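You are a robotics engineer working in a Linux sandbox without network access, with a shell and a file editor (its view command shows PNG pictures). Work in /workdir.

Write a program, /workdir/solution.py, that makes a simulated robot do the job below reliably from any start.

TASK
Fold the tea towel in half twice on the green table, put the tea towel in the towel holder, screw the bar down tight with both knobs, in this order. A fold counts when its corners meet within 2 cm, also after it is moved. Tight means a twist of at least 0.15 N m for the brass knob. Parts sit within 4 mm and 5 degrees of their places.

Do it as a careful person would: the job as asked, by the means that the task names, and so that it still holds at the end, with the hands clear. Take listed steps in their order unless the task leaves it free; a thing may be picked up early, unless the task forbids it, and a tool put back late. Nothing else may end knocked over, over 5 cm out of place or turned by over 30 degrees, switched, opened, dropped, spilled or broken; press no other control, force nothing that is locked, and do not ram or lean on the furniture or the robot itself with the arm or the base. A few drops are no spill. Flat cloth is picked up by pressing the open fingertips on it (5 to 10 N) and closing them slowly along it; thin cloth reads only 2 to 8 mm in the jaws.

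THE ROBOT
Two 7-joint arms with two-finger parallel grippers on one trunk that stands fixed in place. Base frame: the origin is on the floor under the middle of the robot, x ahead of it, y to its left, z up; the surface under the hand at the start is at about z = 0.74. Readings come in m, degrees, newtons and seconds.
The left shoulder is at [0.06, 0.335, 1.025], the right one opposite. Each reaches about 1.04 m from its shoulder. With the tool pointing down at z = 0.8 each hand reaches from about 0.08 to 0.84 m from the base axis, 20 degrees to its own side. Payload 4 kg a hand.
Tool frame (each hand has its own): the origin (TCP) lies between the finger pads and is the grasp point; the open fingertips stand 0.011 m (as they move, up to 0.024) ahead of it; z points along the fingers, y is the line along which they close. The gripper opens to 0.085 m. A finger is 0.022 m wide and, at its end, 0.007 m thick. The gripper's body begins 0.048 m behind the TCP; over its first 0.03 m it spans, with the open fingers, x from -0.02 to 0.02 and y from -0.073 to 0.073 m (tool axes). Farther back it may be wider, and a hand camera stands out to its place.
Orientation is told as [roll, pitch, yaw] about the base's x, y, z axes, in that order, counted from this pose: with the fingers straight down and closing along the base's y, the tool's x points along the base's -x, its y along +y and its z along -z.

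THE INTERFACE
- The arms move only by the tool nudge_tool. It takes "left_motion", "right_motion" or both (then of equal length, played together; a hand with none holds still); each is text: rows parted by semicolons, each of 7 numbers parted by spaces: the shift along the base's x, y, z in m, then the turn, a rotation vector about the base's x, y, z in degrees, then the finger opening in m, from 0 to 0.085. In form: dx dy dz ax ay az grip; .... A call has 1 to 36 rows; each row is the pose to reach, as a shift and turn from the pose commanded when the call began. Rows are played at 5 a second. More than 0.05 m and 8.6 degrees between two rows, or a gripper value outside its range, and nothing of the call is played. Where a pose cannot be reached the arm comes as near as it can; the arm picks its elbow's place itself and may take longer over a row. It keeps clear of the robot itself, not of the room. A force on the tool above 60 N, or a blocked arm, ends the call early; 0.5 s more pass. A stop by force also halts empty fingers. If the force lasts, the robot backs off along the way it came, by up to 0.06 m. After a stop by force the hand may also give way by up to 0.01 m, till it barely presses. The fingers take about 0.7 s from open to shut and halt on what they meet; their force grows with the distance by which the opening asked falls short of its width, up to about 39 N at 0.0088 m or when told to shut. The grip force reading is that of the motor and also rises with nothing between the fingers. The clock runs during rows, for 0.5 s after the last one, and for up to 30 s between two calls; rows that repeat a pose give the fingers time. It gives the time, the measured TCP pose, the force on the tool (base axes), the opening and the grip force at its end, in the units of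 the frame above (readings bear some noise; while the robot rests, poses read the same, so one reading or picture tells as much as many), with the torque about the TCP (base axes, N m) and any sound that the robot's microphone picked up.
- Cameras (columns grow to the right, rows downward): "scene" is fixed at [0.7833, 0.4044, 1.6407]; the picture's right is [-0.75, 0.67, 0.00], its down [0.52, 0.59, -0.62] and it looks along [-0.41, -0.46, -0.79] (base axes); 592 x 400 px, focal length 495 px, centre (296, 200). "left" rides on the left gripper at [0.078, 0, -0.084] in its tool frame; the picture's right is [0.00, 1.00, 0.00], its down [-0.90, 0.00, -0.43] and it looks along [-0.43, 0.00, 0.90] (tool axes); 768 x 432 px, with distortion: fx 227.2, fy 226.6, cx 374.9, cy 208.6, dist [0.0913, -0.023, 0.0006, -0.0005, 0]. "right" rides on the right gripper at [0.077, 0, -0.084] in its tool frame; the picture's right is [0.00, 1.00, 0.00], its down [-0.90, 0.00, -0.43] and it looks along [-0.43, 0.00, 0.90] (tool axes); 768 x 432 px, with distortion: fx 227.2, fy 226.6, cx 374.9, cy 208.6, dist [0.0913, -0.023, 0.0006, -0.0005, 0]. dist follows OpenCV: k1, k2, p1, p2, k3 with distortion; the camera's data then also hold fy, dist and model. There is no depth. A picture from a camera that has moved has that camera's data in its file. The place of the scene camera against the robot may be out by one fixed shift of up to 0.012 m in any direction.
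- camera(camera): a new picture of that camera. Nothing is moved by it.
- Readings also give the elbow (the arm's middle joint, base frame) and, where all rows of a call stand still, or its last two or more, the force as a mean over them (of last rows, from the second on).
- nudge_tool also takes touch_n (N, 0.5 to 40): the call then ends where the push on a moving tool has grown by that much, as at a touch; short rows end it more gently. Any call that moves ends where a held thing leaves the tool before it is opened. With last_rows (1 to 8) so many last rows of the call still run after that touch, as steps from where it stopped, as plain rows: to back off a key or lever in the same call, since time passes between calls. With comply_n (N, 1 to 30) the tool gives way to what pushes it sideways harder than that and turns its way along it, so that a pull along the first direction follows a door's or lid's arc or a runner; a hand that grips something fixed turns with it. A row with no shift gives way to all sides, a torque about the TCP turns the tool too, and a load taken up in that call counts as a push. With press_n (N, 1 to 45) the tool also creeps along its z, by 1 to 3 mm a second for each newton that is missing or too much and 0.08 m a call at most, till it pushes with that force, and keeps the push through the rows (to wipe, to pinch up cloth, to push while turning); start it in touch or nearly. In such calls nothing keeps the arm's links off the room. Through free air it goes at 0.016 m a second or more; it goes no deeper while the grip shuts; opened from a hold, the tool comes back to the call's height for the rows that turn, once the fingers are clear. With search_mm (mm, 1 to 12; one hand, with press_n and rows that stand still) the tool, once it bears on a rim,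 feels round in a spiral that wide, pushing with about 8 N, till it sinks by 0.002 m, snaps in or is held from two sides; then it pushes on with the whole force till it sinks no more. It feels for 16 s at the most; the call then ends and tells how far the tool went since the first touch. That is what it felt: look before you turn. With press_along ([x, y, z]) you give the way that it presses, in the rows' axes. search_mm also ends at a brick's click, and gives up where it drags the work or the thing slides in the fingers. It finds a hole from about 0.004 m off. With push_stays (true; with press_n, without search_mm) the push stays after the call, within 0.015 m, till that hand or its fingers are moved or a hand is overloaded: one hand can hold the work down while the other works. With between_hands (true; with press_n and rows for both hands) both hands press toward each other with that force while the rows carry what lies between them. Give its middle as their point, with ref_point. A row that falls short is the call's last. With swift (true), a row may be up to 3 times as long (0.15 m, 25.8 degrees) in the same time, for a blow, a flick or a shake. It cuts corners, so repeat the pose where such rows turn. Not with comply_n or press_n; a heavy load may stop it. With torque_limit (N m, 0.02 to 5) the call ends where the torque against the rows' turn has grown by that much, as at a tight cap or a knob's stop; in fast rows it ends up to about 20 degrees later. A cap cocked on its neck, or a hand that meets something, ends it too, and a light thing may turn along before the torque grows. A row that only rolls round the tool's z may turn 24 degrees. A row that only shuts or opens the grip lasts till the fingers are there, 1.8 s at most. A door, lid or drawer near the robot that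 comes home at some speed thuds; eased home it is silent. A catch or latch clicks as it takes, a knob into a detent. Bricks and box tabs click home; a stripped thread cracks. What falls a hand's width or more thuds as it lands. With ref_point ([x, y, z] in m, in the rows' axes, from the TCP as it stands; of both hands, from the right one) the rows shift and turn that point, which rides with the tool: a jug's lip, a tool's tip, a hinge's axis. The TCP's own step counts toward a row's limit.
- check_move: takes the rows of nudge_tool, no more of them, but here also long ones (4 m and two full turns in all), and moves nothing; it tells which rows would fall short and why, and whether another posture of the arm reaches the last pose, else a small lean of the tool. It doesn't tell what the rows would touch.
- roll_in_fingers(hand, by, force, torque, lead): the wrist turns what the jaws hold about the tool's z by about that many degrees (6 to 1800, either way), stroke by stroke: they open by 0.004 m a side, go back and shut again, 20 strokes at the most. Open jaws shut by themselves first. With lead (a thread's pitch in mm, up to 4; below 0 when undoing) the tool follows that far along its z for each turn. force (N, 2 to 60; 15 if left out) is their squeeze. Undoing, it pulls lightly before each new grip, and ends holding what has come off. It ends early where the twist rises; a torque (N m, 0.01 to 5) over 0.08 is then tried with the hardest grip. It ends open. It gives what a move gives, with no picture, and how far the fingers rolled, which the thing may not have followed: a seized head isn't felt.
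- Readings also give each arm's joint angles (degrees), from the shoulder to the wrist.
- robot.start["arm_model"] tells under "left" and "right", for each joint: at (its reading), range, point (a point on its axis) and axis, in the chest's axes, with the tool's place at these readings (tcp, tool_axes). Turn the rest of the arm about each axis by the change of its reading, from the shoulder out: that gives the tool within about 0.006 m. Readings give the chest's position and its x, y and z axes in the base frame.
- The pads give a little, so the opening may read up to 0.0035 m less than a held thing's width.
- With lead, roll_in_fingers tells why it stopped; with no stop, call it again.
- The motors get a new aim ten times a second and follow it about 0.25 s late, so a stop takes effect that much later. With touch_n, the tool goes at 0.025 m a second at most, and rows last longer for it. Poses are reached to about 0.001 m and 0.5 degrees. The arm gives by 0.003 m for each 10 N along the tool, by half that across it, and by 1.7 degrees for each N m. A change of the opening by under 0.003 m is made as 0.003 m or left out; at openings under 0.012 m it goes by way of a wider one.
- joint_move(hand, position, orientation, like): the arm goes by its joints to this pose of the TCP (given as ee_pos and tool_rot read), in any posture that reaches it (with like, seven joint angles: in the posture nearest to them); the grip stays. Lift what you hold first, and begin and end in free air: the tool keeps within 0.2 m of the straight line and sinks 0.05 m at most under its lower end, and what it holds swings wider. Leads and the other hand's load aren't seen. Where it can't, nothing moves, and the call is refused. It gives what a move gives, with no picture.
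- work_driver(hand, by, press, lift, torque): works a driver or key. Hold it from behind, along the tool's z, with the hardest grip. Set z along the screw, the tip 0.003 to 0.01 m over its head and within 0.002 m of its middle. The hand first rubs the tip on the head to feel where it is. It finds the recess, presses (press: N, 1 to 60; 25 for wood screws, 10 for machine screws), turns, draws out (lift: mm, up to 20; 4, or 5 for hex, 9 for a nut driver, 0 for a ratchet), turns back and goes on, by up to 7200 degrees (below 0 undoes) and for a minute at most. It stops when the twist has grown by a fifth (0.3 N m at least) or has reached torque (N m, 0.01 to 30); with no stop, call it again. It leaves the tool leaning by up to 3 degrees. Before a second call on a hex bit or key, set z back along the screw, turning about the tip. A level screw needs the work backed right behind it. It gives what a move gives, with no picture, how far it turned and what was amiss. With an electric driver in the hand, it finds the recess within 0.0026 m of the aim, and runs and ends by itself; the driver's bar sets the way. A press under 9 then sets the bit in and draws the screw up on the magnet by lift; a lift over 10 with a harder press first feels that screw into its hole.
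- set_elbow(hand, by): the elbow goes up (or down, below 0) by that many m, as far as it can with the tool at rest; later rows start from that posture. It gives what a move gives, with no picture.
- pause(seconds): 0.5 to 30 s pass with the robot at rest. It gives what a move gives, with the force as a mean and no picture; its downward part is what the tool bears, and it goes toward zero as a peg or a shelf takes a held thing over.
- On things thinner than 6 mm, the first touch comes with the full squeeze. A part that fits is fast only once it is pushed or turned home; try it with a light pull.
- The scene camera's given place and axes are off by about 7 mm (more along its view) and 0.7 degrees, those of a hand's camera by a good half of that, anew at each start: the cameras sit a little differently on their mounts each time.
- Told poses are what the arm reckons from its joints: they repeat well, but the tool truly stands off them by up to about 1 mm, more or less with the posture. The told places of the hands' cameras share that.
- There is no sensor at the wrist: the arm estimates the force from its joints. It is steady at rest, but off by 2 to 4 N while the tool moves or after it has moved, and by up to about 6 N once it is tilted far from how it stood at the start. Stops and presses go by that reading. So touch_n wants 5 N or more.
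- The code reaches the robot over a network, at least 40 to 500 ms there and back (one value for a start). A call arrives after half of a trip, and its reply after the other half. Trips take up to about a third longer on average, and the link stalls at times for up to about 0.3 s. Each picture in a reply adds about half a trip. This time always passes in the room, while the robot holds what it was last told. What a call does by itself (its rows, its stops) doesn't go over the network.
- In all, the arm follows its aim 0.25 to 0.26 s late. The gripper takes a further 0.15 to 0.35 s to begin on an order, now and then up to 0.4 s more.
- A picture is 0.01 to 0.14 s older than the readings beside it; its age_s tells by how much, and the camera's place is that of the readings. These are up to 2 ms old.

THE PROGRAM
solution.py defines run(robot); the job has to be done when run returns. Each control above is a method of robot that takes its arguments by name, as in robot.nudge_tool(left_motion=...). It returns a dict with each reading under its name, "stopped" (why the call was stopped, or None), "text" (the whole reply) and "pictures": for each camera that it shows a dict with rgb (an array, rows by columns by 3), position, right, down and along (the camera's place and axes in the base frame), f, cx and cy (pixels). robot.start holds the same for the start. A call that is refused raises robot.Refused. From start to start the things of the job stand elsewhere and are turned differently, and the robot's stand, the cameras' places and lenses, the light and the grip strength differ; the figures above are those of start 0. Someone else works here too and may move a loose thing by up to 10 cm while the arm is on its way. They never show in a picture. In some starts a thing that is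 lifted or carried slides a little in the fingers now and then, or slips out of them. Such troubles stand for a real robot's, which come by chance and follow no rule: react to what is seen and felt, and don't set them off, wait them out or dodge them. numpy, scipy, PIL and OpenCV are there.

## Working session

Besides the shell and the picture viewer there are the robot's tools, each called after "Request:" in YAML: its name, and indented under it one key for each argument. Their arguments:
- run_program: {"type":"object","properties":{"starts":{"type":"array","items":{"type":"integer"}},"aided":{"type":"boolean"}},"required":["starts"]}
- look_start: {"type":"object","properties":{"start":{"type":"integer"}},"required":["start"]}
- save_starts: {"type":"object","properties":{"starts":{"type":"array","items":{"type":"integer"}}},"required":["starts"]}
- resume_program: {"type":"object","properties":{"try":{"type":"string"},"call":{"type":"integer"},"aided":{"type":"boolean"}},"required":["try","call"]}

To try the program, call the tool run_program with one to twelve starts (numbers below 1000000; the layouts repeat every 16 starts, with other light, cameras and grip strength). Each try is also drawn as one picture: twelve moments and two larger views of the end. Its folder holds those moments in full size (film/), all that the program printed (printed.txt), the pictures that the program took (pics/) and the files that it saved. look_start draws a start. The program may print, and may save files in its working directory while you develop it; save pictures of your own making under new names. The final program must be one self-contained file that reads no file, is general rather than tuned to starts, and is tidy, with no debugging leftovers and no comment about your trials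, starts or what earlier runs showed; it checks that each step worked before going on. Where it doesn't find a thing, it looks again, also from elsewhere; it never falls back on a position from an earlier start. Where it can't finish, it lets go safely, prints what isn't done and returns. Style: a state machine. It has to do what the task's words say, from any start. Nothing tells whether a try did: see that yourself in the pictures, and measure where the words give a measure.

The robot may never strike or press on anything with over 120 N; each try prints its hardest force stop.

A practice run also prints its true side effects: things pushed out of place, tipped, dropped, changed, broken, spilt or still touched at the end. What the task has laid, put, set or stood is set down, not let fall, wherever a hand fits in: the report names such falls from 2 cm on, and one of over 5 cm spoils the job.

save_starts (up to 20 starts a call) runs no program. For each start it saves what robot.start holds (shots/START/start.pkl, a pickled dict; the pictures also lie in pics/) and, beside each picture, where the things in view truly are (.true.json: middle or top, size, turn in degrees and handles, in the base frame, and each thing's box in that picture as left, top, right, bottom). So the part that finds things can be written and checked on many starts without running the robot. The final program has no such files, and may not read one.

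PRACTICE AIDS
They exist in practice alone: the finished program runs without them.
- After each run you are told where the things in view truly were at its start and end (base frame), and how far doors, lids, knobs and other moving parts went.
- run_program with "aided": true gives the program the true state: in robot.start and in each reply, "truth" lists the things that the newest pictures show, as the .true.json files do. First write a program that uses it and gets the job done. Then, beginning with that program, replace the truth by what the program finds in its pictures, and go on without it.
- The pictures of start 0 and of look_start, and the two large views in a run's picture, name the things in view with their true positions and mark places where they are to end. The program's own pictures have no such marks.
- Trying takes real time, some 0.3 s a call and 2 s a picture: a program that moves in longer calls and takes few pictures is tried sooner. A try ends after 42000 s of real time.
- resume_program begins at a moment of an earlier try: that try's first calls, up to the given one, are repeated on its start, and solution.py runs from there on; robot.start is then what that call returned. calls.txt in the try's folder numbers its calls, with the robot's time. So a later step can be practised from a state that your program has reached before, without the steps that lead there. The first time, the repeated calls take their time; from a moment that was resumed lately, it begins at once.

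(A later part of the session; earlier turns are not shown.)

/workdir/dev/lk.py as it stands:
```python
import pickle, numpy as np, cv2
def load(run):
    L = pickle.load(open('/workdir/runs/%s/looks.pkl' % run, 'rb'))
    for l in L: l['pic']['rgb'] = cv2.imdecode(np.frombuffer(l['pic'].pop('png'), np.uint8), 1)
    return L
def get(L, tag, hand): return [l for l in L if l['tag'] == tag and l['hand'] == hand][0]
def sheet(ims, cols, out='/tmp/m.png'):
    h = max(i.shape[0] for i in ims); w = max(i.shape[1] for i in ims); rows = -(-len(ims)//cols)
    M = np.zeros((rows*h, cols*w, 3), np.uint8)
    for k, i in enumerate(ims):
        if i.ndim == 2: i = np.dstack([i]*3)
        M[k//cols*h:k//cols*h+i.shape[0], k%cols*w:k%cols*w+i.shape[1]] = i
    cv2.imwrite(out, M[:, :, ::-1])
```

```bash
cd /workdir; cat src/f_job.py
```

```text
# ---------------------------------------------------------------- the job

ONE_LAYER = Pinch(thickness=0.002, force=8, most_lean=2.5, spare=0.008, least_gap=0.0012)
TWO_LAYERS = Pinch(thickness=0.0028, force=8, most_lean=7, spare=0.008, least_gap=0.0012)
FOUR_LAYERS = Pinch(thickness=0.005, force=10, most_lean=16, spare=0.012, least_gap=0.0012)
FIRST_DEPTH, FIRST_INSET, FIRST_SHIFT = 0.039, 0.036, 0.0
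SECOND_DEPTH = {LEFT: 0.040, RIGHT: 0.046}
SECOND_INSET = {LEFT: 0.028, RIGHT: 0.022}
SECOND_OVER = 0.006
STOW_DEPTH, STOW_SHARE = 0.030, 0.32
NEAT, MEETING = 0.011, 0.02
GRASP_HEIGHT = 0.027        # of the TCP over what a bar or knob stands on
TIGHT = 0.25                # N m
WORK_CENTRE, WORK_HALF = np.array([0.6, -0.04, TABLE + 0.001]), (0.3, 0.42)


class Job:
    """The state machine. Each state looks, acts, checks, and returns the state that comes next."""
    TRIES = 4

    def __init__(self, robot):
        self.arms = Arms(robot)
        self.views = {hand: [self.arms.view(hand, robot.start['pictures'][hand])] for hand in HANDS}
        self.to_do = ['fold the towel once', 'fold the towel twice', 'put the towel in the holder', 'lay the bar on',
                      'tighten the first knob', 'tighten the second knob']
        self.flaws = []
        self.flat = self.patches = self.holder = None
        self.free_ends = [-1, 1]

    def run(self):
        state, troubles = self.survey, 0
        while state:
            try:
                state, troubles = state(), 0
            except (Trouble, self.arms.robot.Refused) as trouble:
                troubles += 1
                print(f'{state.__name__}: {trouble}')
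                self.let_go()
                if troubles == self.TRIES:
                    break
        self.withdraw()
        for step in self.to_do + self.flaws:
            print('Not done:', step)
        if not self.to_do + self.flaws:
            print('The job is done.')

    def done(self):
        print('Done:', self.to_do.pop(0))

    def let_go(self):
        """Set down whatever the hands hold, open them and lift them clear."""
        arms = self.arms
        for hand in HANDS:
            try:
                if arms.holds(hand):
                    arms.lower({hand: shifted(arms.pose(hand), UP * (TABLE + 0.004 - arms.tip(hand)[2]))})
                if arms.asked[hand] < 0.03:
                    arms.jaws(hand, *[min(WIDE, arms.gap(hand) + 0.02)] * 4)
                arms.rise([hand], TABLE + 0.14)
            except (Trouble, arms.robot.Refused) as trouble:
                print(f'letting go: {trouble}')

    def withdraw(self):
        try:
            for hand in HANDS:
                self.arms.travel({hand: eye_pose(np.array([0.55, 0.22 * SIDE[hand], 0]), 0.24)})
        except (Trouble, self.arms.robot.Refused) as trouble:
            print(f'withdrawing: {trouble}')

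    # ------------------------------------------------------------ looking

    def overview(self):
        """Poses from which the two cameras together see the whole work area."""
        return {LEFT: eye_pose(np.array([0.58, 0.26, 0]), 0.21, LEFTWARD),
                RIGHT: eye_pose(np.array([0.58, -0.14, 0]), 0.21, -LEFTWARD)}

    def find_towel(self, length, width, poses=None, base=TABLE, near=WORK_CENTRE):
        """The towel, which has to show about this size."""
        def find(views):
            half = WORK_HALF if near is WORK_CENTRE else (0.2, 0.2)
            towel = Towel(Outline(views, level(near, base + 0.002), half, in_tray=base > TABLE))
            if length and max(abs(towel.length - length), abs(towel.width - width)) > 0.04:
                raise Trouble('the towel does not lie as it should')
            towel.views = views
            return towel

        return self.arms.seek('the towel', find, poses or self.overview(), look_here_first=True)

    def find_bar(self):
        def find(views):
            for height in (0, END_WALL / 2, END_WALL):
                bar = find_bar(views, WORK_CENTRE, WORK_HALF, TABLE + BAR_HEIGHT + height)
                if bar:
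                    eye = views[0].place
                    bar.centre = eye + (bar.centre - eye) * STUD_SPAN / bar.span
                    return bar
            return None

        self.arms.travel({LEFT: self.overview()[LEFT]})
        bar = self.arms.seek('the bar', find, {RIGHT: eye_pose(np.array([0.53, -0.16, 0]), 0.2, -LEFTWARD)})
        if bar.centre[2] < TABLE + BAR_HEIGHT + 0.008:
            bar = find_bar(self.arms.look(RIGHT), bar.centre, (0.2, 0.2), TABLE + BAR_HEIGHT) or bar
        return bar

    def find_holder(self):
        rough = self.arms.seek('the holder', lambda views: find_holder(views, WORK_CENTRE, WORK_HALF),
                               {RIGHT: eye_pose(np.array([0.53, -0.3, 0]), 0.22, -LEFTWARD)})
        self.holder = Part(*[self.find_stud(rough.at(end * STUD_SPAN / 2), END_WALL) for end in (-1, 1)])
        if abs(self.holder.span - STUD_SPAN) > 0.005:
            raise Trouble('the studs do not show where they should')
        return self.holder

    def find_stud(self, near, base):
        """A stud, seen from straight above it."""
        for _ in range(3):
            stud = self.arms.seek('a stud', lambda views: find_stud(views[0], near, TABLE + base),
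                                  {RIGHT: eye_pose(near, 0.115)})
            if distance(stud, self.arms.pos(RIGHT) + 0.078 * AHEAD) < 0.009:
                break
            near = stud
        return stud

    # ------------------------------------------------------------ states

    def survey(self):
        """Find the flat towel, calibrate the cameras on its checks and learn the pattern at its corners."""
        arms = self.arms
        for poses in ({hand: eye_pose(np.array([0.63, 0.04 + 0.13 * SIDE[hand], 0]), 0.19) for hand in HANDS},
                      self.overview()):
            arms.travel(poses)
            for hand in HANDS:
                self.views[hand] += arms.look(hand)
        towel = Towel(Outline(self.views[LEFT] + self.views[RIGHT], WORK_CENTRE, WORK_HALF))
        arms.travel({hand: eye_pose(towel.near[hand] + 0.03 * towel.forward + 0.03 * SIDE[hand] * towel.left, 0.11,
                                    SIDE[hand] * towel.left) for hand in HANDS})
        views, self.views = self.views, {hand: [] for hand in HANDS}
        for hand in HANDS:
            views[hand] += arms.look(hand)
            if not calibrate(views[hand]) and not calibrate(views[hand][1:]):
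                raise Trouble(f'the views of the {hand} camera do not agree')
        views = views[LEFT][-3:] + views[RIGHT][-3:]
        self.flat = towel = Towel(Outline(views, WORK_CENTRE, WORK_HALF))
        self.patches = {(end, hand): stripes(views, corners[hand], sign * towel.forward, -SIDE[hand] * towel.left,
                                             0.002, 0.002 + PATCH)
                        for end, corners, sign in (('near', towel.near, 1), ('far', towel.far, -1)) for hand in HANDS}
        return self.fold_once

    def fold_once(self):
        """Carry the near edge onto the far one."""
        arms, depth = self.arms, FIRST_DEPTH
        towel = self.find_towel(self.flat.length, self.flat.width)
        if self.clear_away(towel, 0.002):
            return self.fold_once
        forward = towel.forward
        outward = {hand: SIDE[hand] * towel.left for hand in HANDS}
        rots = {hand: facing(outward[hand]) for hand in HANDS}
        arms.travel({hand: tip_pose(level(towel.near[hand] + 0.015 * forward - FIRST_INSET * outward[hand], TABLE + 0.05),
                                    rots[hand], gap=depth + ONE_LAYER.spare) for hand in HANDS})
        edges = {}
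        for hand in HANDS:
            outline = Outline(arms.look(hand), level(towel.near[hand], TABLE + 0.001), (0.12, 0.12))
            corner = outline.corner(-forward, outward[hand])
            if distance(corner, towel.near[hand]) > 0.012:
                raise Trouble('the towel has moved')
            edges[hand] = corner - FIRST_INSET * outward[hand]
        ONE_LAYER.take(arms, edges, dict.fromkeys(HANDS, depth), forward, rots)

        # The lift draws the towel toward the robot and away from the loose parts.
        height = towel.length / 2 - depth + 0.02
        rise = [-0.063 * t * t * forward + 0.03 * min(1, 1.5 * t) * towel.left + height * t * UP for t in shares(12)]
        self.lift_edge({hand: rise for hand in HANDS}, forward, rots)
        below = {hand: self.corner_below(hand, forward, outward[hand], towel.length / 2) for hand in HANDS}
        ends = {hand: level(below[hand] - (depth - 0.007) * forward - FIRST_INSET * outward[hand]
                            + FIRST_SHIFT * towel.left, TABLE + 0.008) for hand in HANDS}
        arms.play({hand: lay_path(arms.tip(hand), ends[hand], forward, rots[hand], 17, 16) for hand in HANDS})
        arms.play({hand: slip_off_path(arms.tip(hand), forward, rots[hand], 17, 0.024, 0.04, 0.004) for hand in HANDS})
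        self.below = below
        return self.check_first_fold

    def check_first_fold(self):
        towel = self.find_towel(self.flat.length / 2, self.flat.width)
        for hand in HANDS:
            top = top_corner(towel.views, self.patches['near', hand], towel.far[hand] + 0.002 * UP,
                             -towel.forward, -SIDE[hand] * towel.left)
            print(f'First fold: the {hand} corners are {1000 * distance(top, self.below[hand]):.0f} mm apart.')
        self.towel = towel
        self.done()
        return self.fold_twice

    def fold_twice(self):
        """Carry the right edge onto the left one; the left hand takes its far end."""
        arms = self.arms
        towel, self.towel = self.towel or self.find_towel(self.flat.length / 2, self.flat.width), None
        if self.clear_away(towel, 0.025):
            return self.fold_twice
        toward = towel.left
        outward = {LEFT: towel.forward, RIGHT: -towel.forward}
        rots = dict.fromkeys(HANDS, facing(towel.forward))
        corners = {LEFT: towel.far[RIGHT], RIGHT: towel.near[RIGHT]}
        hover = {hand: tip_pose(level(corners[hand] - SECOND_INSET[hand] * outward[hand] - 0.04 * towel.forward
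                                      + 0.015 * toward, TABLE + 0.06), rots[hand], gap=WIDE) for hand in HANDS}
        arms.travel({LEFT: shifted(hover[LEFT], 0.2 * toward + 0.04 * UP), RIGHT: hover[RIGHT]})
        arms.move(hover)
        edges = {}
        for hand in HANDS:
            outline = Outline(arms.look(hand), level(corners[hand], TABLE + 0.002), (0.12, 0.12))
            corner = outline.corner(outward[hand], -toward)
            if distance(corner, corners[hand]) > 0.015:
                raise Trouble('the towel has moved')
            edges[hand] = outline.edge(corner - SECOND_INSET[hand] * outward[hand], -toward)[0]
        TWO_LAYERS.take(arms, edges, SECOND_DEPTH, toward, rots)

        self.lift_edge({hand: [(-0.045 * toward + (towel.width / 2 - SECOND_DEPTH[hand] + 0.012) * UP) * t
                               for t in shares(9)] for hand in HANDS}, toward, rots)
        below = {hand: self.corner_below(hand, toward, outward[hand], towel.width / 2) for hand in HANDS}
        ends = {hand: level(below[hand] - (SECOND_DEPTH[hand] - SECOND_OVER) * toward
                            - SECOND_INSET[hand] * outward[hand], TABLE + 0.011) for hand in HANDS}
        # The hands keep their distance, so that the edge is neither stretched nor slack.
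        span = (arms.tip(LEFT) - arms.tip(RIGHT)) @ towel.forward
        ends[RIGHT] += ((ends[LEFT] - ends[RIGHT]) @ towel.forward - span) * towel.forward
        arms.play({hand: lay_path(arms.tip(hand), ends[hand], toward, rots[hand], 22, 12) for hand in HANDS})
        arms.play({hand: lift_off_path(arms.tip(hand), toward, rots[hand], 22) for hand in HANDS})
        return self.check_second_fold

    def check_second_fold(self):
        towel = self.find_towel(self.flat.length / 2, self.flat.width / 2)
        top = self.top_corner(towel)
        print(f'Second fold: the corners are {1000 * distance(top, towel.far[LEFT]):.0f} mm apart.')
        self.done()
        return self.stow

    def stow(self):
        """Take the folded towel at its crease and draw it over the holder's side wall into the tray."""
        arms = self.arms
        arms.travel({LEFT: eye_pose(np.array([0.62, 0.26, 0]), 0.2)})
        holder = self.find_holder()
        rough = self.find_towel(self.flat.length / 2, self.flat.width / 2,
                                {LEFT: eye_pose(np.array([0.62, 0.2, 0]), 0.2), RIGHT: eye_pose(np.array([0.6, -0.04, 0]), 0.2)})
        if self.clear_away(rough, 0.028, way_to=holder):
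            return self.stow
        crease = rough.near[RIGHT] + STOW_SHARE * (rough.far[RIGHT] - rough.near[RIGHT])
        base = TABLE + TRAY_FLOOR * (holder.local(crease)[1] < TRAY_WIDTH / 2)
        rot = facing(rough.forward)
        arms.travel({LEFT: eye_pose(level(crease) + 0.14 * AHEAD + 0.24 * LEFTWARD, 0.2),
                     RIGHT: tip_pose(level(crease - 0.04 * rough.forward, base + 0.065), rot, gap=WIDE)})
        outline = Outline(arms.look(RIGHT), level(crease, base + 0.003), (0.12, 0.12), in_tray=base > TABLE)
        edge, outward = outline.edge(crease, -rough.left, -0.025, 0.025)
        if distance(edge, crease) > 0.02:
            raise Trouble('the towel has moved')
        FOUR_LAYERS.take(arms, {RIGHT: edge}, {RIGHT: STOW_DEPTH}, rough.left, {RIGHT: rot}, base)

        start, offset = arms.tip(RIGHT), -holder.local(rough.centre)[0]
        along, left, yaw = holder.local(start)[0] + offset, holder.local(start)[1] - 0.05, heading(holder.forward) - 7

        def carry(left, height, tilt):
            forward = turn(UP, yaw) @ AHEAD
            return tip_pose(holder.at(along, left, TABLE + height), facing(forward), -left_of(forward), tilt)

        def trailing_edge(height):
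            def find(views):
                outline = Outline(views, level(arms.tip(RIGHT) + 0.1 * holder.left, TABLE + height), (0.22, 0.15))
                forward = outline.forward()
                return Part(*[outline.corner(end * forward, left_of(forward)) for end in (-1, 1)])

            edge = arms.seek('the edge of the towel', find, {LEFT: watch})
            return holder.local(edge.centre), heading(edge.forward) - heading(holder.forward)

        watch = eye_pose(holder.at(0.085, 0.29), 0.2)
        arms.follow({RIGHT: [tip_pose(start + (offset * holder.forward - 0.05 * holder.left + 0.055 * UP) * t, rot,
                                      -rough.left, 16 + 14 * t) for t in shares(8)]})
        arms.move({RIGHT: carry(min(left, TRAY_WIDTH / 2), 0.06, 30)}, step=0.015)
        middle, askew = trailing_edge(0.012)
        yaw = heading(holder.forward) + np.clip(yaw - heading(holder.forward) - askew, -22, 10)
        along += np.clip(-middle[0] - 0.002 * askew, -0.02, 0.02)
        left = max(-0.065, holder.local(arms.tip(RIGHT))[1] + 0.078 - middle[1]) + 0.03
        arms.move({RIGHT: carry(max(left, min(0.035, holder.local(arms.tip(RIGHT))[1])), 0.055, 30)}, step=0.012)
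        arms.move({RIGHT: carry(left, 0.035, 25)}, step=0.01)
        middle, askew = trailing_edge(0.018)
        yaw = heading(holder.forward) + np.clip(yaw - heading(holder.forward) - askew, -22, 10)
        left = max(-0.085, left + min(0, 0.073 - middle[1]))
        arms.play({RIGHT: [carry(left, 0.026, 25)]}, step=0.008)
        forward = turn(UP, yaw) @ AHEAD
        arms.play({RIGHT: slip_off_path(arms.tip(RIGHT), -left_of(forward), facing(forward), 25, 0.02, 0.006, 0.008)})
        return self.check_stowed

    def check_stowed(self):
        holder = self.holder
        self.arms.travel({LEFT: eye_pose(holder.at(0.085, 0.42), 0.2)})
        poses = {RIGHT: eye_pose(holder.at(0.07), 0.19, holder.forward)}
        self.arms.travel(poses)
        towel = self.find_towel(None, None, poses, TABLE + TRAY_FLOOR, holder.centre)
        beyond = max((np.abs(holder.local(corner)) - (TRAY_LENGTH / 2, TRAY_WIDTH / 2)).max() for corner in towel.corners)
        print(f'The towel is {-1000 * beyond:.0f} mm inside the walls.')
        if beyond > 0.01:
            return self.stow
        self.towel = towel
        self.done()
        return self.tidy

    def tidy(self):
        """Stroke the top layer back into place if the move has shifted it."""
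        arms, towel = self.arms, self.towel
        forward, corner = towel.forward, towel.far[LEFT]

        def measure(views):
            outer = Outline(views, level(corner - 0.04 * (forward + towel.left), corner[2] + 0.002), (0.13, 0.13),
                            in_tray=True).corner(forward, towel.left)
            return outer, top_corner(views, self.patches['far', RIGHT], outer + 0.003 * UP, -forward, -towel.left)

        for strokes_left in (2, 1, 0):
            outer, top = arms.seek('the corners', measure, {RIGHT: eye_pose(corner - 0.012 * (forward + towel.left), 0.12, forward)})
            print(f'In the holder the corners are {1000 * distance(top, outer):.0f} mm apart.')
            if distance(top, outer) < NEAT or not strokes_left:
                break
            self.stroke(outer, top, forward)
        if distance(top, outer) > MEETING:
            self.flaws.append('keep the corners of the towel together')
        return self.lay_bar

    def stroke(self, outer, top, forward):
        arms, rot = self.arms, facing(forward)
        start = level(top - 0.035 * forward - 0.03 * left_of(forward), TABLE + TRAY_FLOOR + 0.006)
        stroke = level(outer - top) * min(0.04, distance(outer, top) - 0.004) / distance(outer, top)
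        arms.travel({RIGHT: tip_pose(start + 0.03 * UP, rot)})
        arms.move({RIGHT: tip_pose(start, rot)}, step=0.012)
        arms.press([RIGHT], 3, rows=5)
        pose = arms.pose(RIGHT)
        arms.play({RIGHT: [shifted(pose, stroke * t) for t in shares(8)]
                   + [shifted(pose, stroke + z * UP) for z in (0.005, 0.015, 0.035)]})

    def lay_bar(self):
        """Put the bar over both studs."""
        arms = self.arms
        holder = self.find_holder()
        bar = self.find_bar()
        self.take_bar(bar)
        slide, drop, pitch = self.bar_in_hand(bar)
        rot = turn(holder.left, -pitch) @ facing(holder.forward)
        seat = TABLE + END_WALL + GRASP_HEIGHT + drop
        above = holder.at(-slide, 0, TABLE + STUD_TOP + GRASP_HEIGHT + drop + 0.006), rot, 0.0
        arms.move({RIGHT: shifted(above, 0.012 * UP)}, step=0.03)
        arms.move({RIGHT: above})
        arms.lower({RIGHT: (level(above[0], seat - 0.008), rot, 0.0)})
        if arms.pos(RIGHT)[2] > seat + 0.006:
            arms.press([RIGHT], 8, search_mm=5)
            arms.lower({RIGHT: (level(arms.pos(RIGHT), seat - 0.008), arms.rot(RIGHT), 0.0)})
        if arms.pos(RIGHT)[2] > seat + 0.006:
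            self.park_bar()
            raise Trouble('the bar did not go over the studs')
        self.release(RIGHT)
        self.done()
        return self.fit_knob

    def fit_knob(self):
        """Set a knob on the next free stud and screw it down while the left hand holds the holder still."""
        arms, end = self.arms, self.free_ends[0]
        knob, others = self.find_loose_knob()
        self.steady_holder(end)
        stud = self.find_stud(self.holder.at(end * STUD_SPAN / 2), END_WALL + BAR_HEIGHT)
        self.take_knob(knob, others)
        top = TABLE + STUD_TOP + GRASP_HEIGHT
        above = level(stud, top + 0.006), facing(AHEAD), 0.0
        arms.travel({RIGHT: shifted(above, 0.012 * UP)})
        arms.move({RIGHT: above})
        arms.lower({RIGHT: shifted(above, -0.02 * UP)}, force=5)
        if arms.pos(RIGHT)[2] > top - 0.003:
            arms.press([RIGHT], 8, search_mm=6)
        if arms.pos(RIGHT)[2] > top - 0.002:
            self.park_knob()
            raise Trouble('the knob did not go onto the stud')
        self.screw_down()
        self.release(RIGHT)
        arms.rise([LEFT])
        self.free_ends.pop(0)
        self.done()
        return self.fit_knob if self.free_ends else None

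    # ------------------------------------------------------------ steps with the towel

    def lift_edge(self, shifts, toward, rots):
        """Lift a pinched edge by these shifts and bring it over the place where the cloth leaves the table."""
        arms, paths = self.arms, {}
        for hand, rise in shifts.items():
            start = level(arms.tip(hand), TABLE)
            paths[hand] = [tip_pose(start + shift, rots[hand])
                           for shift in rise + [rise[-1] + 0.07 * t * toward for t in shares(4)]]
        stopped = arms.play(paths)
        if stopped or not all(arms.holds(hand) for hand in shifts):
            back = {hand: [tip_pose(level(arms.tip(hand), TABLE + 0.006) - 0.9 * (arms.tip(hand)[2] - TABLE) * toward,
                                    rots[hand])] for hand in shifts}
            arms.play(back, step=0.02)
            raise Trouble(stopped or 'the cloth slipped from the fingers')

    def corner_below(self, hand, toward, outward, span):
        """The corner of the part still on the table that this hand's corner is to meet."""
        near = level(self.arms.tip(hand) + 0.85 * span * toward + 0.02 * outward, TABLE + 0.001)
        return Outline(self.arms.look(hand), near, (0.14, 0.14)).corner(toward, outward)

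    def top_corner(self, towel):
        return top_corner(towel.views, self.patches['far', RIGHT], towel.far[LEFT] + 0.004 * UP,
                          -towel.forward, -towel.left)

    def clear_away(self, towel, margin, way_to=None):
        """Park a bar or knob that lies on the towel or in the way; returns whether one was moved."""
        def in_the_way(point):
            return towel.clearance(point) < margin + KNOB_WIDTH / 2

        def in_the_lane(point):
            return way_to and abs(way_to.local(point)[0]) < 0.15 and 0 < way_to.local(point)[1] < way_to.local(towel.centre)[1]

        knobs = find_knobs(towel.views, WORK_CENTRE, WORK_HALF)
        for knob in knobs:
            if in_the_way(knob) or in_the_lane(knob):
                self.arms.travel({LEFT: self.overview()[LEFT]})
                self.find_holder()
                self.take_knob(knob, [other for other in knobs if other is not knob])
                self.park_knob()
                return True
        plan = towel.outline.plan
        if min(map(towel.clearance, plan.place(np.argwhere(plan.foreign())[::7])), default=1) > margin:
            return False
        bar = self.find_bar()
        if not any(in_the_way(bar.at(along)) for along in np.linspace(-0.5, 0.5, 30) * STUD_SPAN):
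            return False
        if bar.centre is not None and self.find_holder().local(bar.centre)[1] > HOLDER_WIDTH / 2 + 0.045:
            self.take_bar(self.find_bar())
            self.park_bar()
            return True
        return False

    # ------------------------------------------------------------ steps with the bar and the knobs

    def grasp(self, pose, width):
        """Go down around a thing, shut on it and lift it."""
        arms = self.arms
        if arms.lower({RIGHT: pose}) and arms.pos(RIGHT)[2] > pose[0][2] + 0.004:
            raise Trouble('the fingers met something on the way down')
        arms.jaws(RIGHT, width + 0.007, width - 0.002, 0, 0)
        if abs(arms.gap(RIGHT) - width) > 0.0035:
            arms.jaws(RIGHT, *[pose[2]] * 3)
            raise Trouble('the fingers did not close on the part')
        arms.rise([RIGHT])

    def release(self, hand):
        arms = self.arms
        if arms.asked[hand] == 0:
            arms.jaws(hand, 0.03, 0.036, 0.036)
        arms.rise([hand], TABLE + 0.125)

    def set_down(self, point, rot):
        arms = self.arms
        arms.travel({RIGHT: (level(point, TABLE + GRASP_HEIGHT + 0.025), rot, 0.0)})
        arms.lower({RIGHT: (level(point, TABLE + GRASP_HEIGHT - 0.004), rot, 0.0)})
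        self.release(RIGHT)

    def watch_pose(self, part):
        """From here the left camera sees both ends of a bar that the right hand is over."""
        return level(part.centre + 0.2 * LEFTWARD, TABLE + 0.2), lean(facing(LEFTWARD), LEFTWARD, 12), WIDE

    def take_bar(self, bar):
        arms = self.arms
        pose = level(bar.centre, bar.centre[2] - BAR_HEIGHT + GRASP_HEIGHT), facing(bar.forward), 0.04
        arms.travel({RIGHT: shifted(pose, 0.03 * UP)})
        again = arms.seek('the bar', lambda views: find_bar(views, bar.centre, (0.28, 0.24), bar.centre[2]),
                          {LEFT: self.watch_pose(bar)})
        if distance(again.centre, bar.centre) > 0.006 or abs(heading(again.forward) - heading(bar.forward)) > 2:
            raise Trouble('the bar has moved')
        bar.bias = again.centre - bar.centre
        self.grasp(pose, BAR_WIDTH)

    def bar_in_hand(self, bar):
        """How far the held bar has slid along itself, sunk and pitched in the fingers."""
        arms = self.arms
        forward = -arms.rot(RIGHT)[:, 0]
        expected = arms.pos(RIGHT) - (GRASP_HEIGHT - BAR_HEIGHT) * UP
        view = arms.look(LEFT)[0]
        spots = holes(Map([view], expected, (0.2, 0.06), forward))
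        ends = []
        for end in (-1, 1):
            hole = expected + end * STUD_SPAN / 2 * forward
            spot = min(spots, key=lambda spot: distance(spot, hole), default=None)
            if spot is None or distance(spot, hole) > 0.04:
                return 0.0, 0.0, 0.0
            ray = spot - bar.bias - view.place
            ends.append(view.place + ray * ((expected - view.place) @ left_of(forward)) / (ray @ left_of(forward)))
        offset = np.mean(ends, axis=0) - expected
        pitch = np.degrees(np.arcsin((ends[0][2] - ends[1][2]) / STUD_SPAN))
        print('bar in hand', offset, pitch)
        return (offset @ forward if abs(offset @ forward) > 0.0012 else 0.0, -offset[2], pitch if abs(pitch) > 0.8 else 0.0)

    def park_bar(self):
        self.set_down(self.holder.at(0, HOLDER_WIDTH / 2 + 0.036), facing(self.holder.forward))

    def find_loose_knob(self):
        """The nearest knob that is not on a stud, and the others."""
        def find(views):
            knobs = [knob for knob in find_knobs(views, WORK_CENTRE, WORK_HALF)
                     if all(distance(knob, views[0].on_table(self.holder.at(end * STUD_SPAN / 2, 0, TABLE + STUD_TOP))) > 0.03
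                            for end in (-1, 1) if end not in self.free_ends)]
            knobs.sort(key=lambda knob: -knob[0])
            return (knobs[0], knobs[1:]) if knobs else None

        self.arms.travel({LEFT: eye_pose(self.holder.at(0, 0.36), 0.2)})
        return self.arms.seek('a knob', find, {RIGHT: eye_pose(np.array([0.66, -0.28, 0]), 0.22, -LEFTWARD)})

    def take_knob(self, knob, others):
        arms, holder = self.arms, self.holder
        base = TABLE + (TRAY_FLOOR + 0.006) * np.all(np.abs(holder.local(knob)) < (TRAY_LENGTH / 2, TRAY_WIDTH / 2))

        def find(views):
            return min(find_knobs(views[:1], knob, (0.13, 0.13), base), key=lambda k: distance(k, knob), default=None)

        def room(direction):
            """How free the two fingers are, with a little liking for the plain way round."""
            fingers = [knob + side * 0.023 * left_of(direction) + along * direction
                       for side in (-1, 1) for along in (-0.01, 0.01)]
            gaps = [distance(finger, other) - KNOB_WIDTH / 2 for finger in fingers for other in others]
            gaps += [abs((np.abs(holder.local(finger)) - (STUD_SPAN / 2, HOLDER_WIDTH / 2)).max()) - 0.007
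                     for finger in fingers]
            return min(*gaps, 0.016) - 0.00005 * abs(heading(direction))

        knob = arms.seek('the knob', find, {RIGHT: eye_pose(knob, 0.115)})
        direction = max((turn(UP, angle) @ AHEAD for angle in range(-90, 91, 15)), key=room)
        pose = level(knob, base + GRASP_HEIGHT), facing(direction), 0.04
        arms.travel({RIGHT: shifted(pose, 0.024 * UP)})
        again = find(arms.look(RIGHT))
        if again is None or distance(again, knob) > 0.005:
            raise Trouble('the knob has moved')
        self.grasp(pose, KNOB_WIDTH)

    def park_knob(self):
        arms = self.arms
        places = [self.holder.at(HOLDER_LENGTH / 2 + 0.06, left) for left in (0.0, 0.07, -0.06)]
        arms.travel({RIGHT: shifted(eye_pose(places[0], 0.16), 0.03 * AHEAD, 0.0)})
        taken = find_knobs(arms.look(RIGHT), places[0], (0.1, 0.15))
        self.set_down(max(places, key=lambda place: min([distance(place, knob) for knob in taken] + [0.06])), facing(AHEAD))

    def steady_holder(self, end):
        """Press on the holder's other end wall with the left hand, so that it cannot turn with the knob."""
        arms, holder = self.arms, self.holder
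        spot = holder.at(-end * STUD_SPAN / 2, HOLDER_WIDTH / 2 - 0.022, TABLE + END_WALL)
        toward = unit(level(np.array([0.06, 0.335, 0]) - spot))
        pose = tip_pose(spot, facing(LEFTWARD), toward, 20 if end < 0 else 5)
        self.hold_pose = pose

    def hold_down(self):
        arms, pose = self.arms, self.hold_pose
        arms.travel({LEFT: shifted(pose, 0.015 * UP)})
        if not arms.lower({LEFT: shifted(pose, -0.004 * UP)}, force=6):
            raise Trouble('the left hand missed the holder')
        arms.press([LEFT], 12, press_along=[0, 0, -1], push_stays=True)

    def screw_down(self):
        arms, turned = self.arms, 0.0
        self.hold_down()
        for _ in range(6):
            reply = arms.state = arms.robot.roll_in_fingers(hand=RIGHT, by=1800, force=15, torque=TIGHT, lead=THREAD_LEAD_MM)
            arms.asked[RIGHT] = arms.gap(RIGHT)
            if 'twist at the wrist rose' in reply['text']:
                return
            if 'nothing' in reply['text']:
                break
        raise Trouble('the knob did not come tight')


def run(robot):
    Job(robot).run()
```

```bash
cd /workdir; cat dev/base.py; cat dev/off.py; ls runs; ls runs/* | head -60
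```

```text
import time, pickle
import numpy as np
import cv2
from scipy.spatial.transform import Rotation as Rot

R0 = np.diag([-1.0, 1.0, -1.0])
def rpy(roll=0, pitch=0, yaw=0):
    return Rot.from_euler('xyz', [roll, pitch, yaw], degrees=True).as_matrix() @ R0
def Rz(a): return Rot.from_euler('z', a, degrees=True).as_matrix()
def Ry(a): return Rot.from_euler('y', a, degrees=True).as_matrix()
def Rx(a): return Rot.from_euler('x', a, degrees=True).as_matrix()
def rv(R): return Rot.from_matrix(R).as_rotvec(degrees=True)
def A(*a): return np.array(a, float)

class Bot:
    def __init__(s, robot):
        s.r = robot
        s.last = robot.start
        s.grip = {h: min(0.085, robot.start[h+'_finger_gap']) for h in ('left','right')}
        s.t0 = time.time()
        s.truth = robot.start.get('truth')
        s.n = 0
    def take(s, out):
        s.n += 1
        if 'left_ee_pos' in out: s.last = out
        if out.get('truth'): s.truth = out['truth']
        return out
    def pos(s, h): return np.array(s.last[h+'_ee_pos'])
    def rot(s, h): return rpy(*s.last[h+'_tool_rot'])
    def force(s, h): return np.array(s.last[h+'_ft_force'])
    def gap(s, h): return s.last[h+'_finger_gap']
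    def rows(s, h, poses):
        p0, Q0 = s.pos(h), s.rot(h)
        return '; '.join(' '.join('%.5f' % v for v in [*(p-p0), *rv(Q @ Q0.T), g]) for p, Q, g in poses)
    def play(s, paths, **kw):
        n = max(len(v) for v in paths.values())
        paths = {h: list(v)+[v[-1]]*(n-len(v)) for h, v in paths.items()}
        for i in range(0, n, 36):
            out = s.take(s.r.nudge_tool(**{h+'_motion': s.rows(h, v[i:i+36]) for h, v in paths.items()}, **kw))
            for h, v in paths.items(): s.grip[h] = v[i:i+36][-1][2]
            for ln in out['text'].split('\n'):
                if not (ln.startswith(('left_','right_','time_s','chest')) or 'joints allow' in ln): print('   NOTE', ln[:300])
            if out['stopped']:
                print('   STOP', out['stopped']); break
        return out
    def line(s, h, p=None, Q=None, g=None, step=0.04, ang=7.5, n=None, frm=None):
        p0, Q0, g0 = frm or (s.pos(h), s.rot(h), s.grip[h])
        p = p0 if p is None else np.array(p, float); Q = Q0 if Q is None else Q; g = g0 if g is None else g
        w = rv(Q @ Q0.T)
        n = n or int(max(1, np.ceil(np.linalg.norm(p-p0)/step), np.ceil(np.linalg.norm(w)/ang)))
        return [(p0+(p-p0)*t, Rot.from_rotvec(w*t, degrees=True).as_matrix() @ Q0, g0+(g-g0)*t) for t in np.arange(1, n+1)/n]
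    def go(s, step=0.04, **targets):
        kw = {k: targets.pop(k) for k in list(targets) if k not in ('left','right')}
        n = max(len(s.line(h, *t, step=step)) for h, t in targets.items())
        return s.play({h: s.line(h, *t, n=n) for h, t in targets.items()}, **kw)
    def jmove(s, h, p, Q, like):
        r = Rot.from_matrix(Q @ R0.T).as_euler('xyz', degrees=True)
        return s.take(s.r.joint_move(hand=h, position=[float(v) for v in p], orientation=[float(v) for v in r], like=[float(v) for v in like]))
    def cam(s, c):
        out = s.take(s.r.camera(camera=c))
        return out['pictures'][c]
    def show(s, tag=''):
        L = s.last
        print('[%d] %s t=%.1f real=%.0f' % (s.n, tag, L['time_s'], time.time()-s.t0))
        for h in ('left','right'):
            print('    ', h, L[h+'_ee_pos'], L[h+'_tool_rot'], 'F', L[h+'_ft_force'], 'gap', L[h+'_finger_gap'], L[h+'_gripper_force'], 'q', [round(q) for q in L[h+'_joint angles']])
    def things(s, name):
        T = s.truth['things'] if isinstance(s.truth, dict) else s.truth
        return [t for t in T if t['name'] == name]
    def corners(s, tag=''):
        t = s.things('tea towel')
        if t: print('  ', tag, 'corners', t[0]['own_corners'], 'top', t[0]['top_z'], {k: v for k, v in t[0].items() if k not in ('name','corners','own_corners','top_z','box')})
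        return np.array(t[0]['own_corners']) if t else None

def tcp(tip, Q, ahead=0.024):
    return np.array(tip, float) - ahead*Q[:, 2]

UP = A(0,0,1)
def unit(v): return np.array(v, float)/np.linalg.norm(v)
def turn(axis, deg): return Rot.from_rotvec(unit(axis)*deg, degrees=True).as_matrix()
def reach(g):
    return 0.0571*np.sqrt(1-((g/2-0.0049)/0.0571)**2) - 0.0329
def variant(robot):
    p = tuple(np.round(robot.start['left_ee_pos'], 2))
    T = {(0.4372,0.1425,1.0709):0,(0.5267,0.1335,0.9947):1,(0.5184,0.1629,1.0357):2,(0.5128,0.1804,1.0087):3,(0.5354,0.092,1.008):4,(0.4545,0.0672,1.0749):5,(0.5368,0.0847,0.9867):6,(0.4517,0.0847,1.043):7,(0.4483,0.1018,1.0784):8,(0.44,0.1324,1.0466):9,(0.5344,0.0993,1.003):10,(0.5162,0.1693,1.0172):11,(0.4449,0.1135,1.0445):12,(0.4484,0.1034,1.0747):13,(0.4525,0.0786,1.0308):14}
    return T[min(T, key=lambda k: np.linalg.norm(np.array(k)-robot.start['left_ee_pos']))]
def pinch(b, spec, g=0.04, still=True, press=8, z0=0.742, pics=False, nclose=None, slow=1):
    """spec: hand -> (point of the inner pad, outward direction, orientation)"""
    hs = list(spec)
    mid = {h: A(*(p[:2]+o[:2]*g/2), z0) for h, (p, o, Q) in spec.items()}
    b.go(**{h: (tcp(mid[h]+UP*0.05, spec[h][2]), spec[h][2], g) for h in hs}); b.show('above')
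    b.go(step=0.015, **{h: (tcp(mid[h]+UP*0.001, spec[h][2]), spec[h][2], g) for h in hs})
    b.play({h: b.line(h, n=6) for h in hs}, press_n=press); b.show('pressed')
    n = nclose or int(round(g/0.004))
    paths = {}
    for h in hs:
        p0, Q0, o = b.pos(h), b.rot(h), spec[h][1]
        paths[h] = [(p0 - (o*(g-gg)/2 if still else 0) - Q0[:,2]*(reach(gg)-reach(g)), Q0, gg) for gg in np.linspace(g, 0, n+1)[1:]]
        paths[h] = [r for r in paths[h] for _ in range(slow)] + paths[h][-1:]*2
    b.play(paths); b.show('shut'); b.corners('shut')
    if pics:
        for h in hs: b.cam(h)
def release(b, hs, out, g=0.03):
    """open so that the lower finger stays, then back out"""
    paths = {}
    for h in hs:
        p0, Q0 = b.pos(h), b.rot(h)
        y = Q0[:,1]*np.sign(Q0[2,1])
        paths[h] = [(p0+y*gg/2, Q0, gg) for gg in np.linspace(b.gap(h), g, 5)[1:]]
        p1 = paths[h][-1][0]
        paths[h] += [(p1, Q0, g)]*2
        paths[h] += [(p1+out*t*0.03+UP*0.012*t, Q0, g) for t in (0.25,0.5,0.75,1)]
        paths[h] += [(p1+out*0.03+UP*(0.012+0.03*t), Q0, g) for t in (1,2)]
    b.play(paths)

def tail():
    print('.'*10+' '*2500)
def home(b):
    b.jmove('right', [0.42,-0.20,0.98], rpy(0,0,180), [20,20,0,100,0,60,-20])
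    b.jmove('left', [0.42,0.22,0.98], rpy(0,0,180), [17,20,0,100,0,60,-17])
import sys, time; sys.path.insert(0,'/workdir/dev')
from lk import load, get, sheet
for f in ('a_head','b_vis','c_parts'):
    try: exec(open('/workdir/src/%s.py'%f).read())
    except FileNotFoundError: pass
np.set_printoptions(precision=1,suppress=True,linewidth=200)
def views(L, lenses, tags, hands=HANDS):
    out=[]
    for l in L:
        if l['tag'] in tags and l['hand'] in hands:
            v=View(l['pic'], lenses[l['hand']], [p for h in HANDS for p in hand_hulls(l['pos'][h], l['rot'][h], l['gap'][h])]); v.l=l; out.append(v)
    return out
def setup(s):
    L=load('012_start%d'%s); lenses={h:Lens() for h in HANDS}
    views(L,lenses,('survey1',)); t=time.time()
    ok=[calibrate(views(L,lenses,('start','survey0','survey1','pre1'),(h,))) for h in HANDS]
    return L,lenses,ok
def true(v,name): return [t for t in v.l['truth'] if t['name']==name]
def show(plan, mask=None, pts=(), k=1):
    G=np.exp(plan.light)*130; im=np.dstack([G*np.exp(plan.red-.1),G,G*np.exp(plan.blue-.05)])*plan.seen[...,None]
    im=np.clip(im,0,255).astype(np.uint8)
    if mask is not None: im[mask&~ndimage.binary_erosion(mask)]=(0,0,255)
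    im=cv2.resize(im,None,fx=k,fy=k,interpolation=cv2.INTER_NEAREST)
    for i,p in enumerate(pts):
        c=(plan.cells(np.array(p))+.5)*k; cv2.drawMarker(im,(int(c[1]),int(c[0])),[(255,255,0),(0,255,255),(255,0,255),(0,255,0)][i%4],0,7)
    return im[::-1,::-1]
002_start0
003_start2
004_start1
004_start4
004_start7
004_start9
005_start1
005_start3
005_start4
005_start6
005_start7
005_start9
006_start0
006_start2
006_start4
006_start6
006_start7
006_start9
007_start0
007_start1
007_start10
007_start11
007_start12
007_start2
007_start4
007_start5
007_start6
007_start7
007_start8
007_start9
008_start0
008_start1
008_start10
008_start11
008_start12
008_start2
008_start4
008_start5
008_start6
008_start7
008_start8
008_start9
009_start0
009_start1
009_start10
009_start11
009_start12
009_start2
009_start4
009_start5
009_start6
009_start7
009_start8
009_start9
010_start0
010_start1
010_start10
010_start11
010_start12
010_start2
010_start4
010_start5
010_start6
010_start7
010_start8
010_start9
011_start0
011_start2
011_start4
011_start7
012_start0
012_start1
012_start10
012_start11
012_start2
012_start3
012_start4
012_start5
012_start6
012_start7
012_start8
012_start9
013_start0
013_start1
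013_start10
013_start11
013_start2
013_start3
013_start4
013_start5
013_start6
013_start7
013_start8
013_start9
014_start0
014_start1
014_start10
014_start11
014_start2
014_start3
014_start4
014_start5
014_start6
014_start7
014_start8
014_start9
runs/002_start0:
calls.txt
film
film.png
pics
printed.txt
solution.py

runs/003_start2:
calls.txt
film
film.png
pics
printed.txt
solution.py

runs/004_start1:
calls.txt
film
film.png
pics
printed.txt
solution.py

runs/004_start4:
calls.txt
film
film.png
pics
printed.txt
solution.py

runs/004_start7:
calls.txt
film
film.png
pics
printed.txt
solution.py

runs/004_start9:
calls.txt
film
film.png
pics
printed.txt
solution.py

runs/005_start1:
calls.txt
film
film.png
pics
printed.txt
solution.py

runs/005_start3:
calls.txt
film
film.png
```

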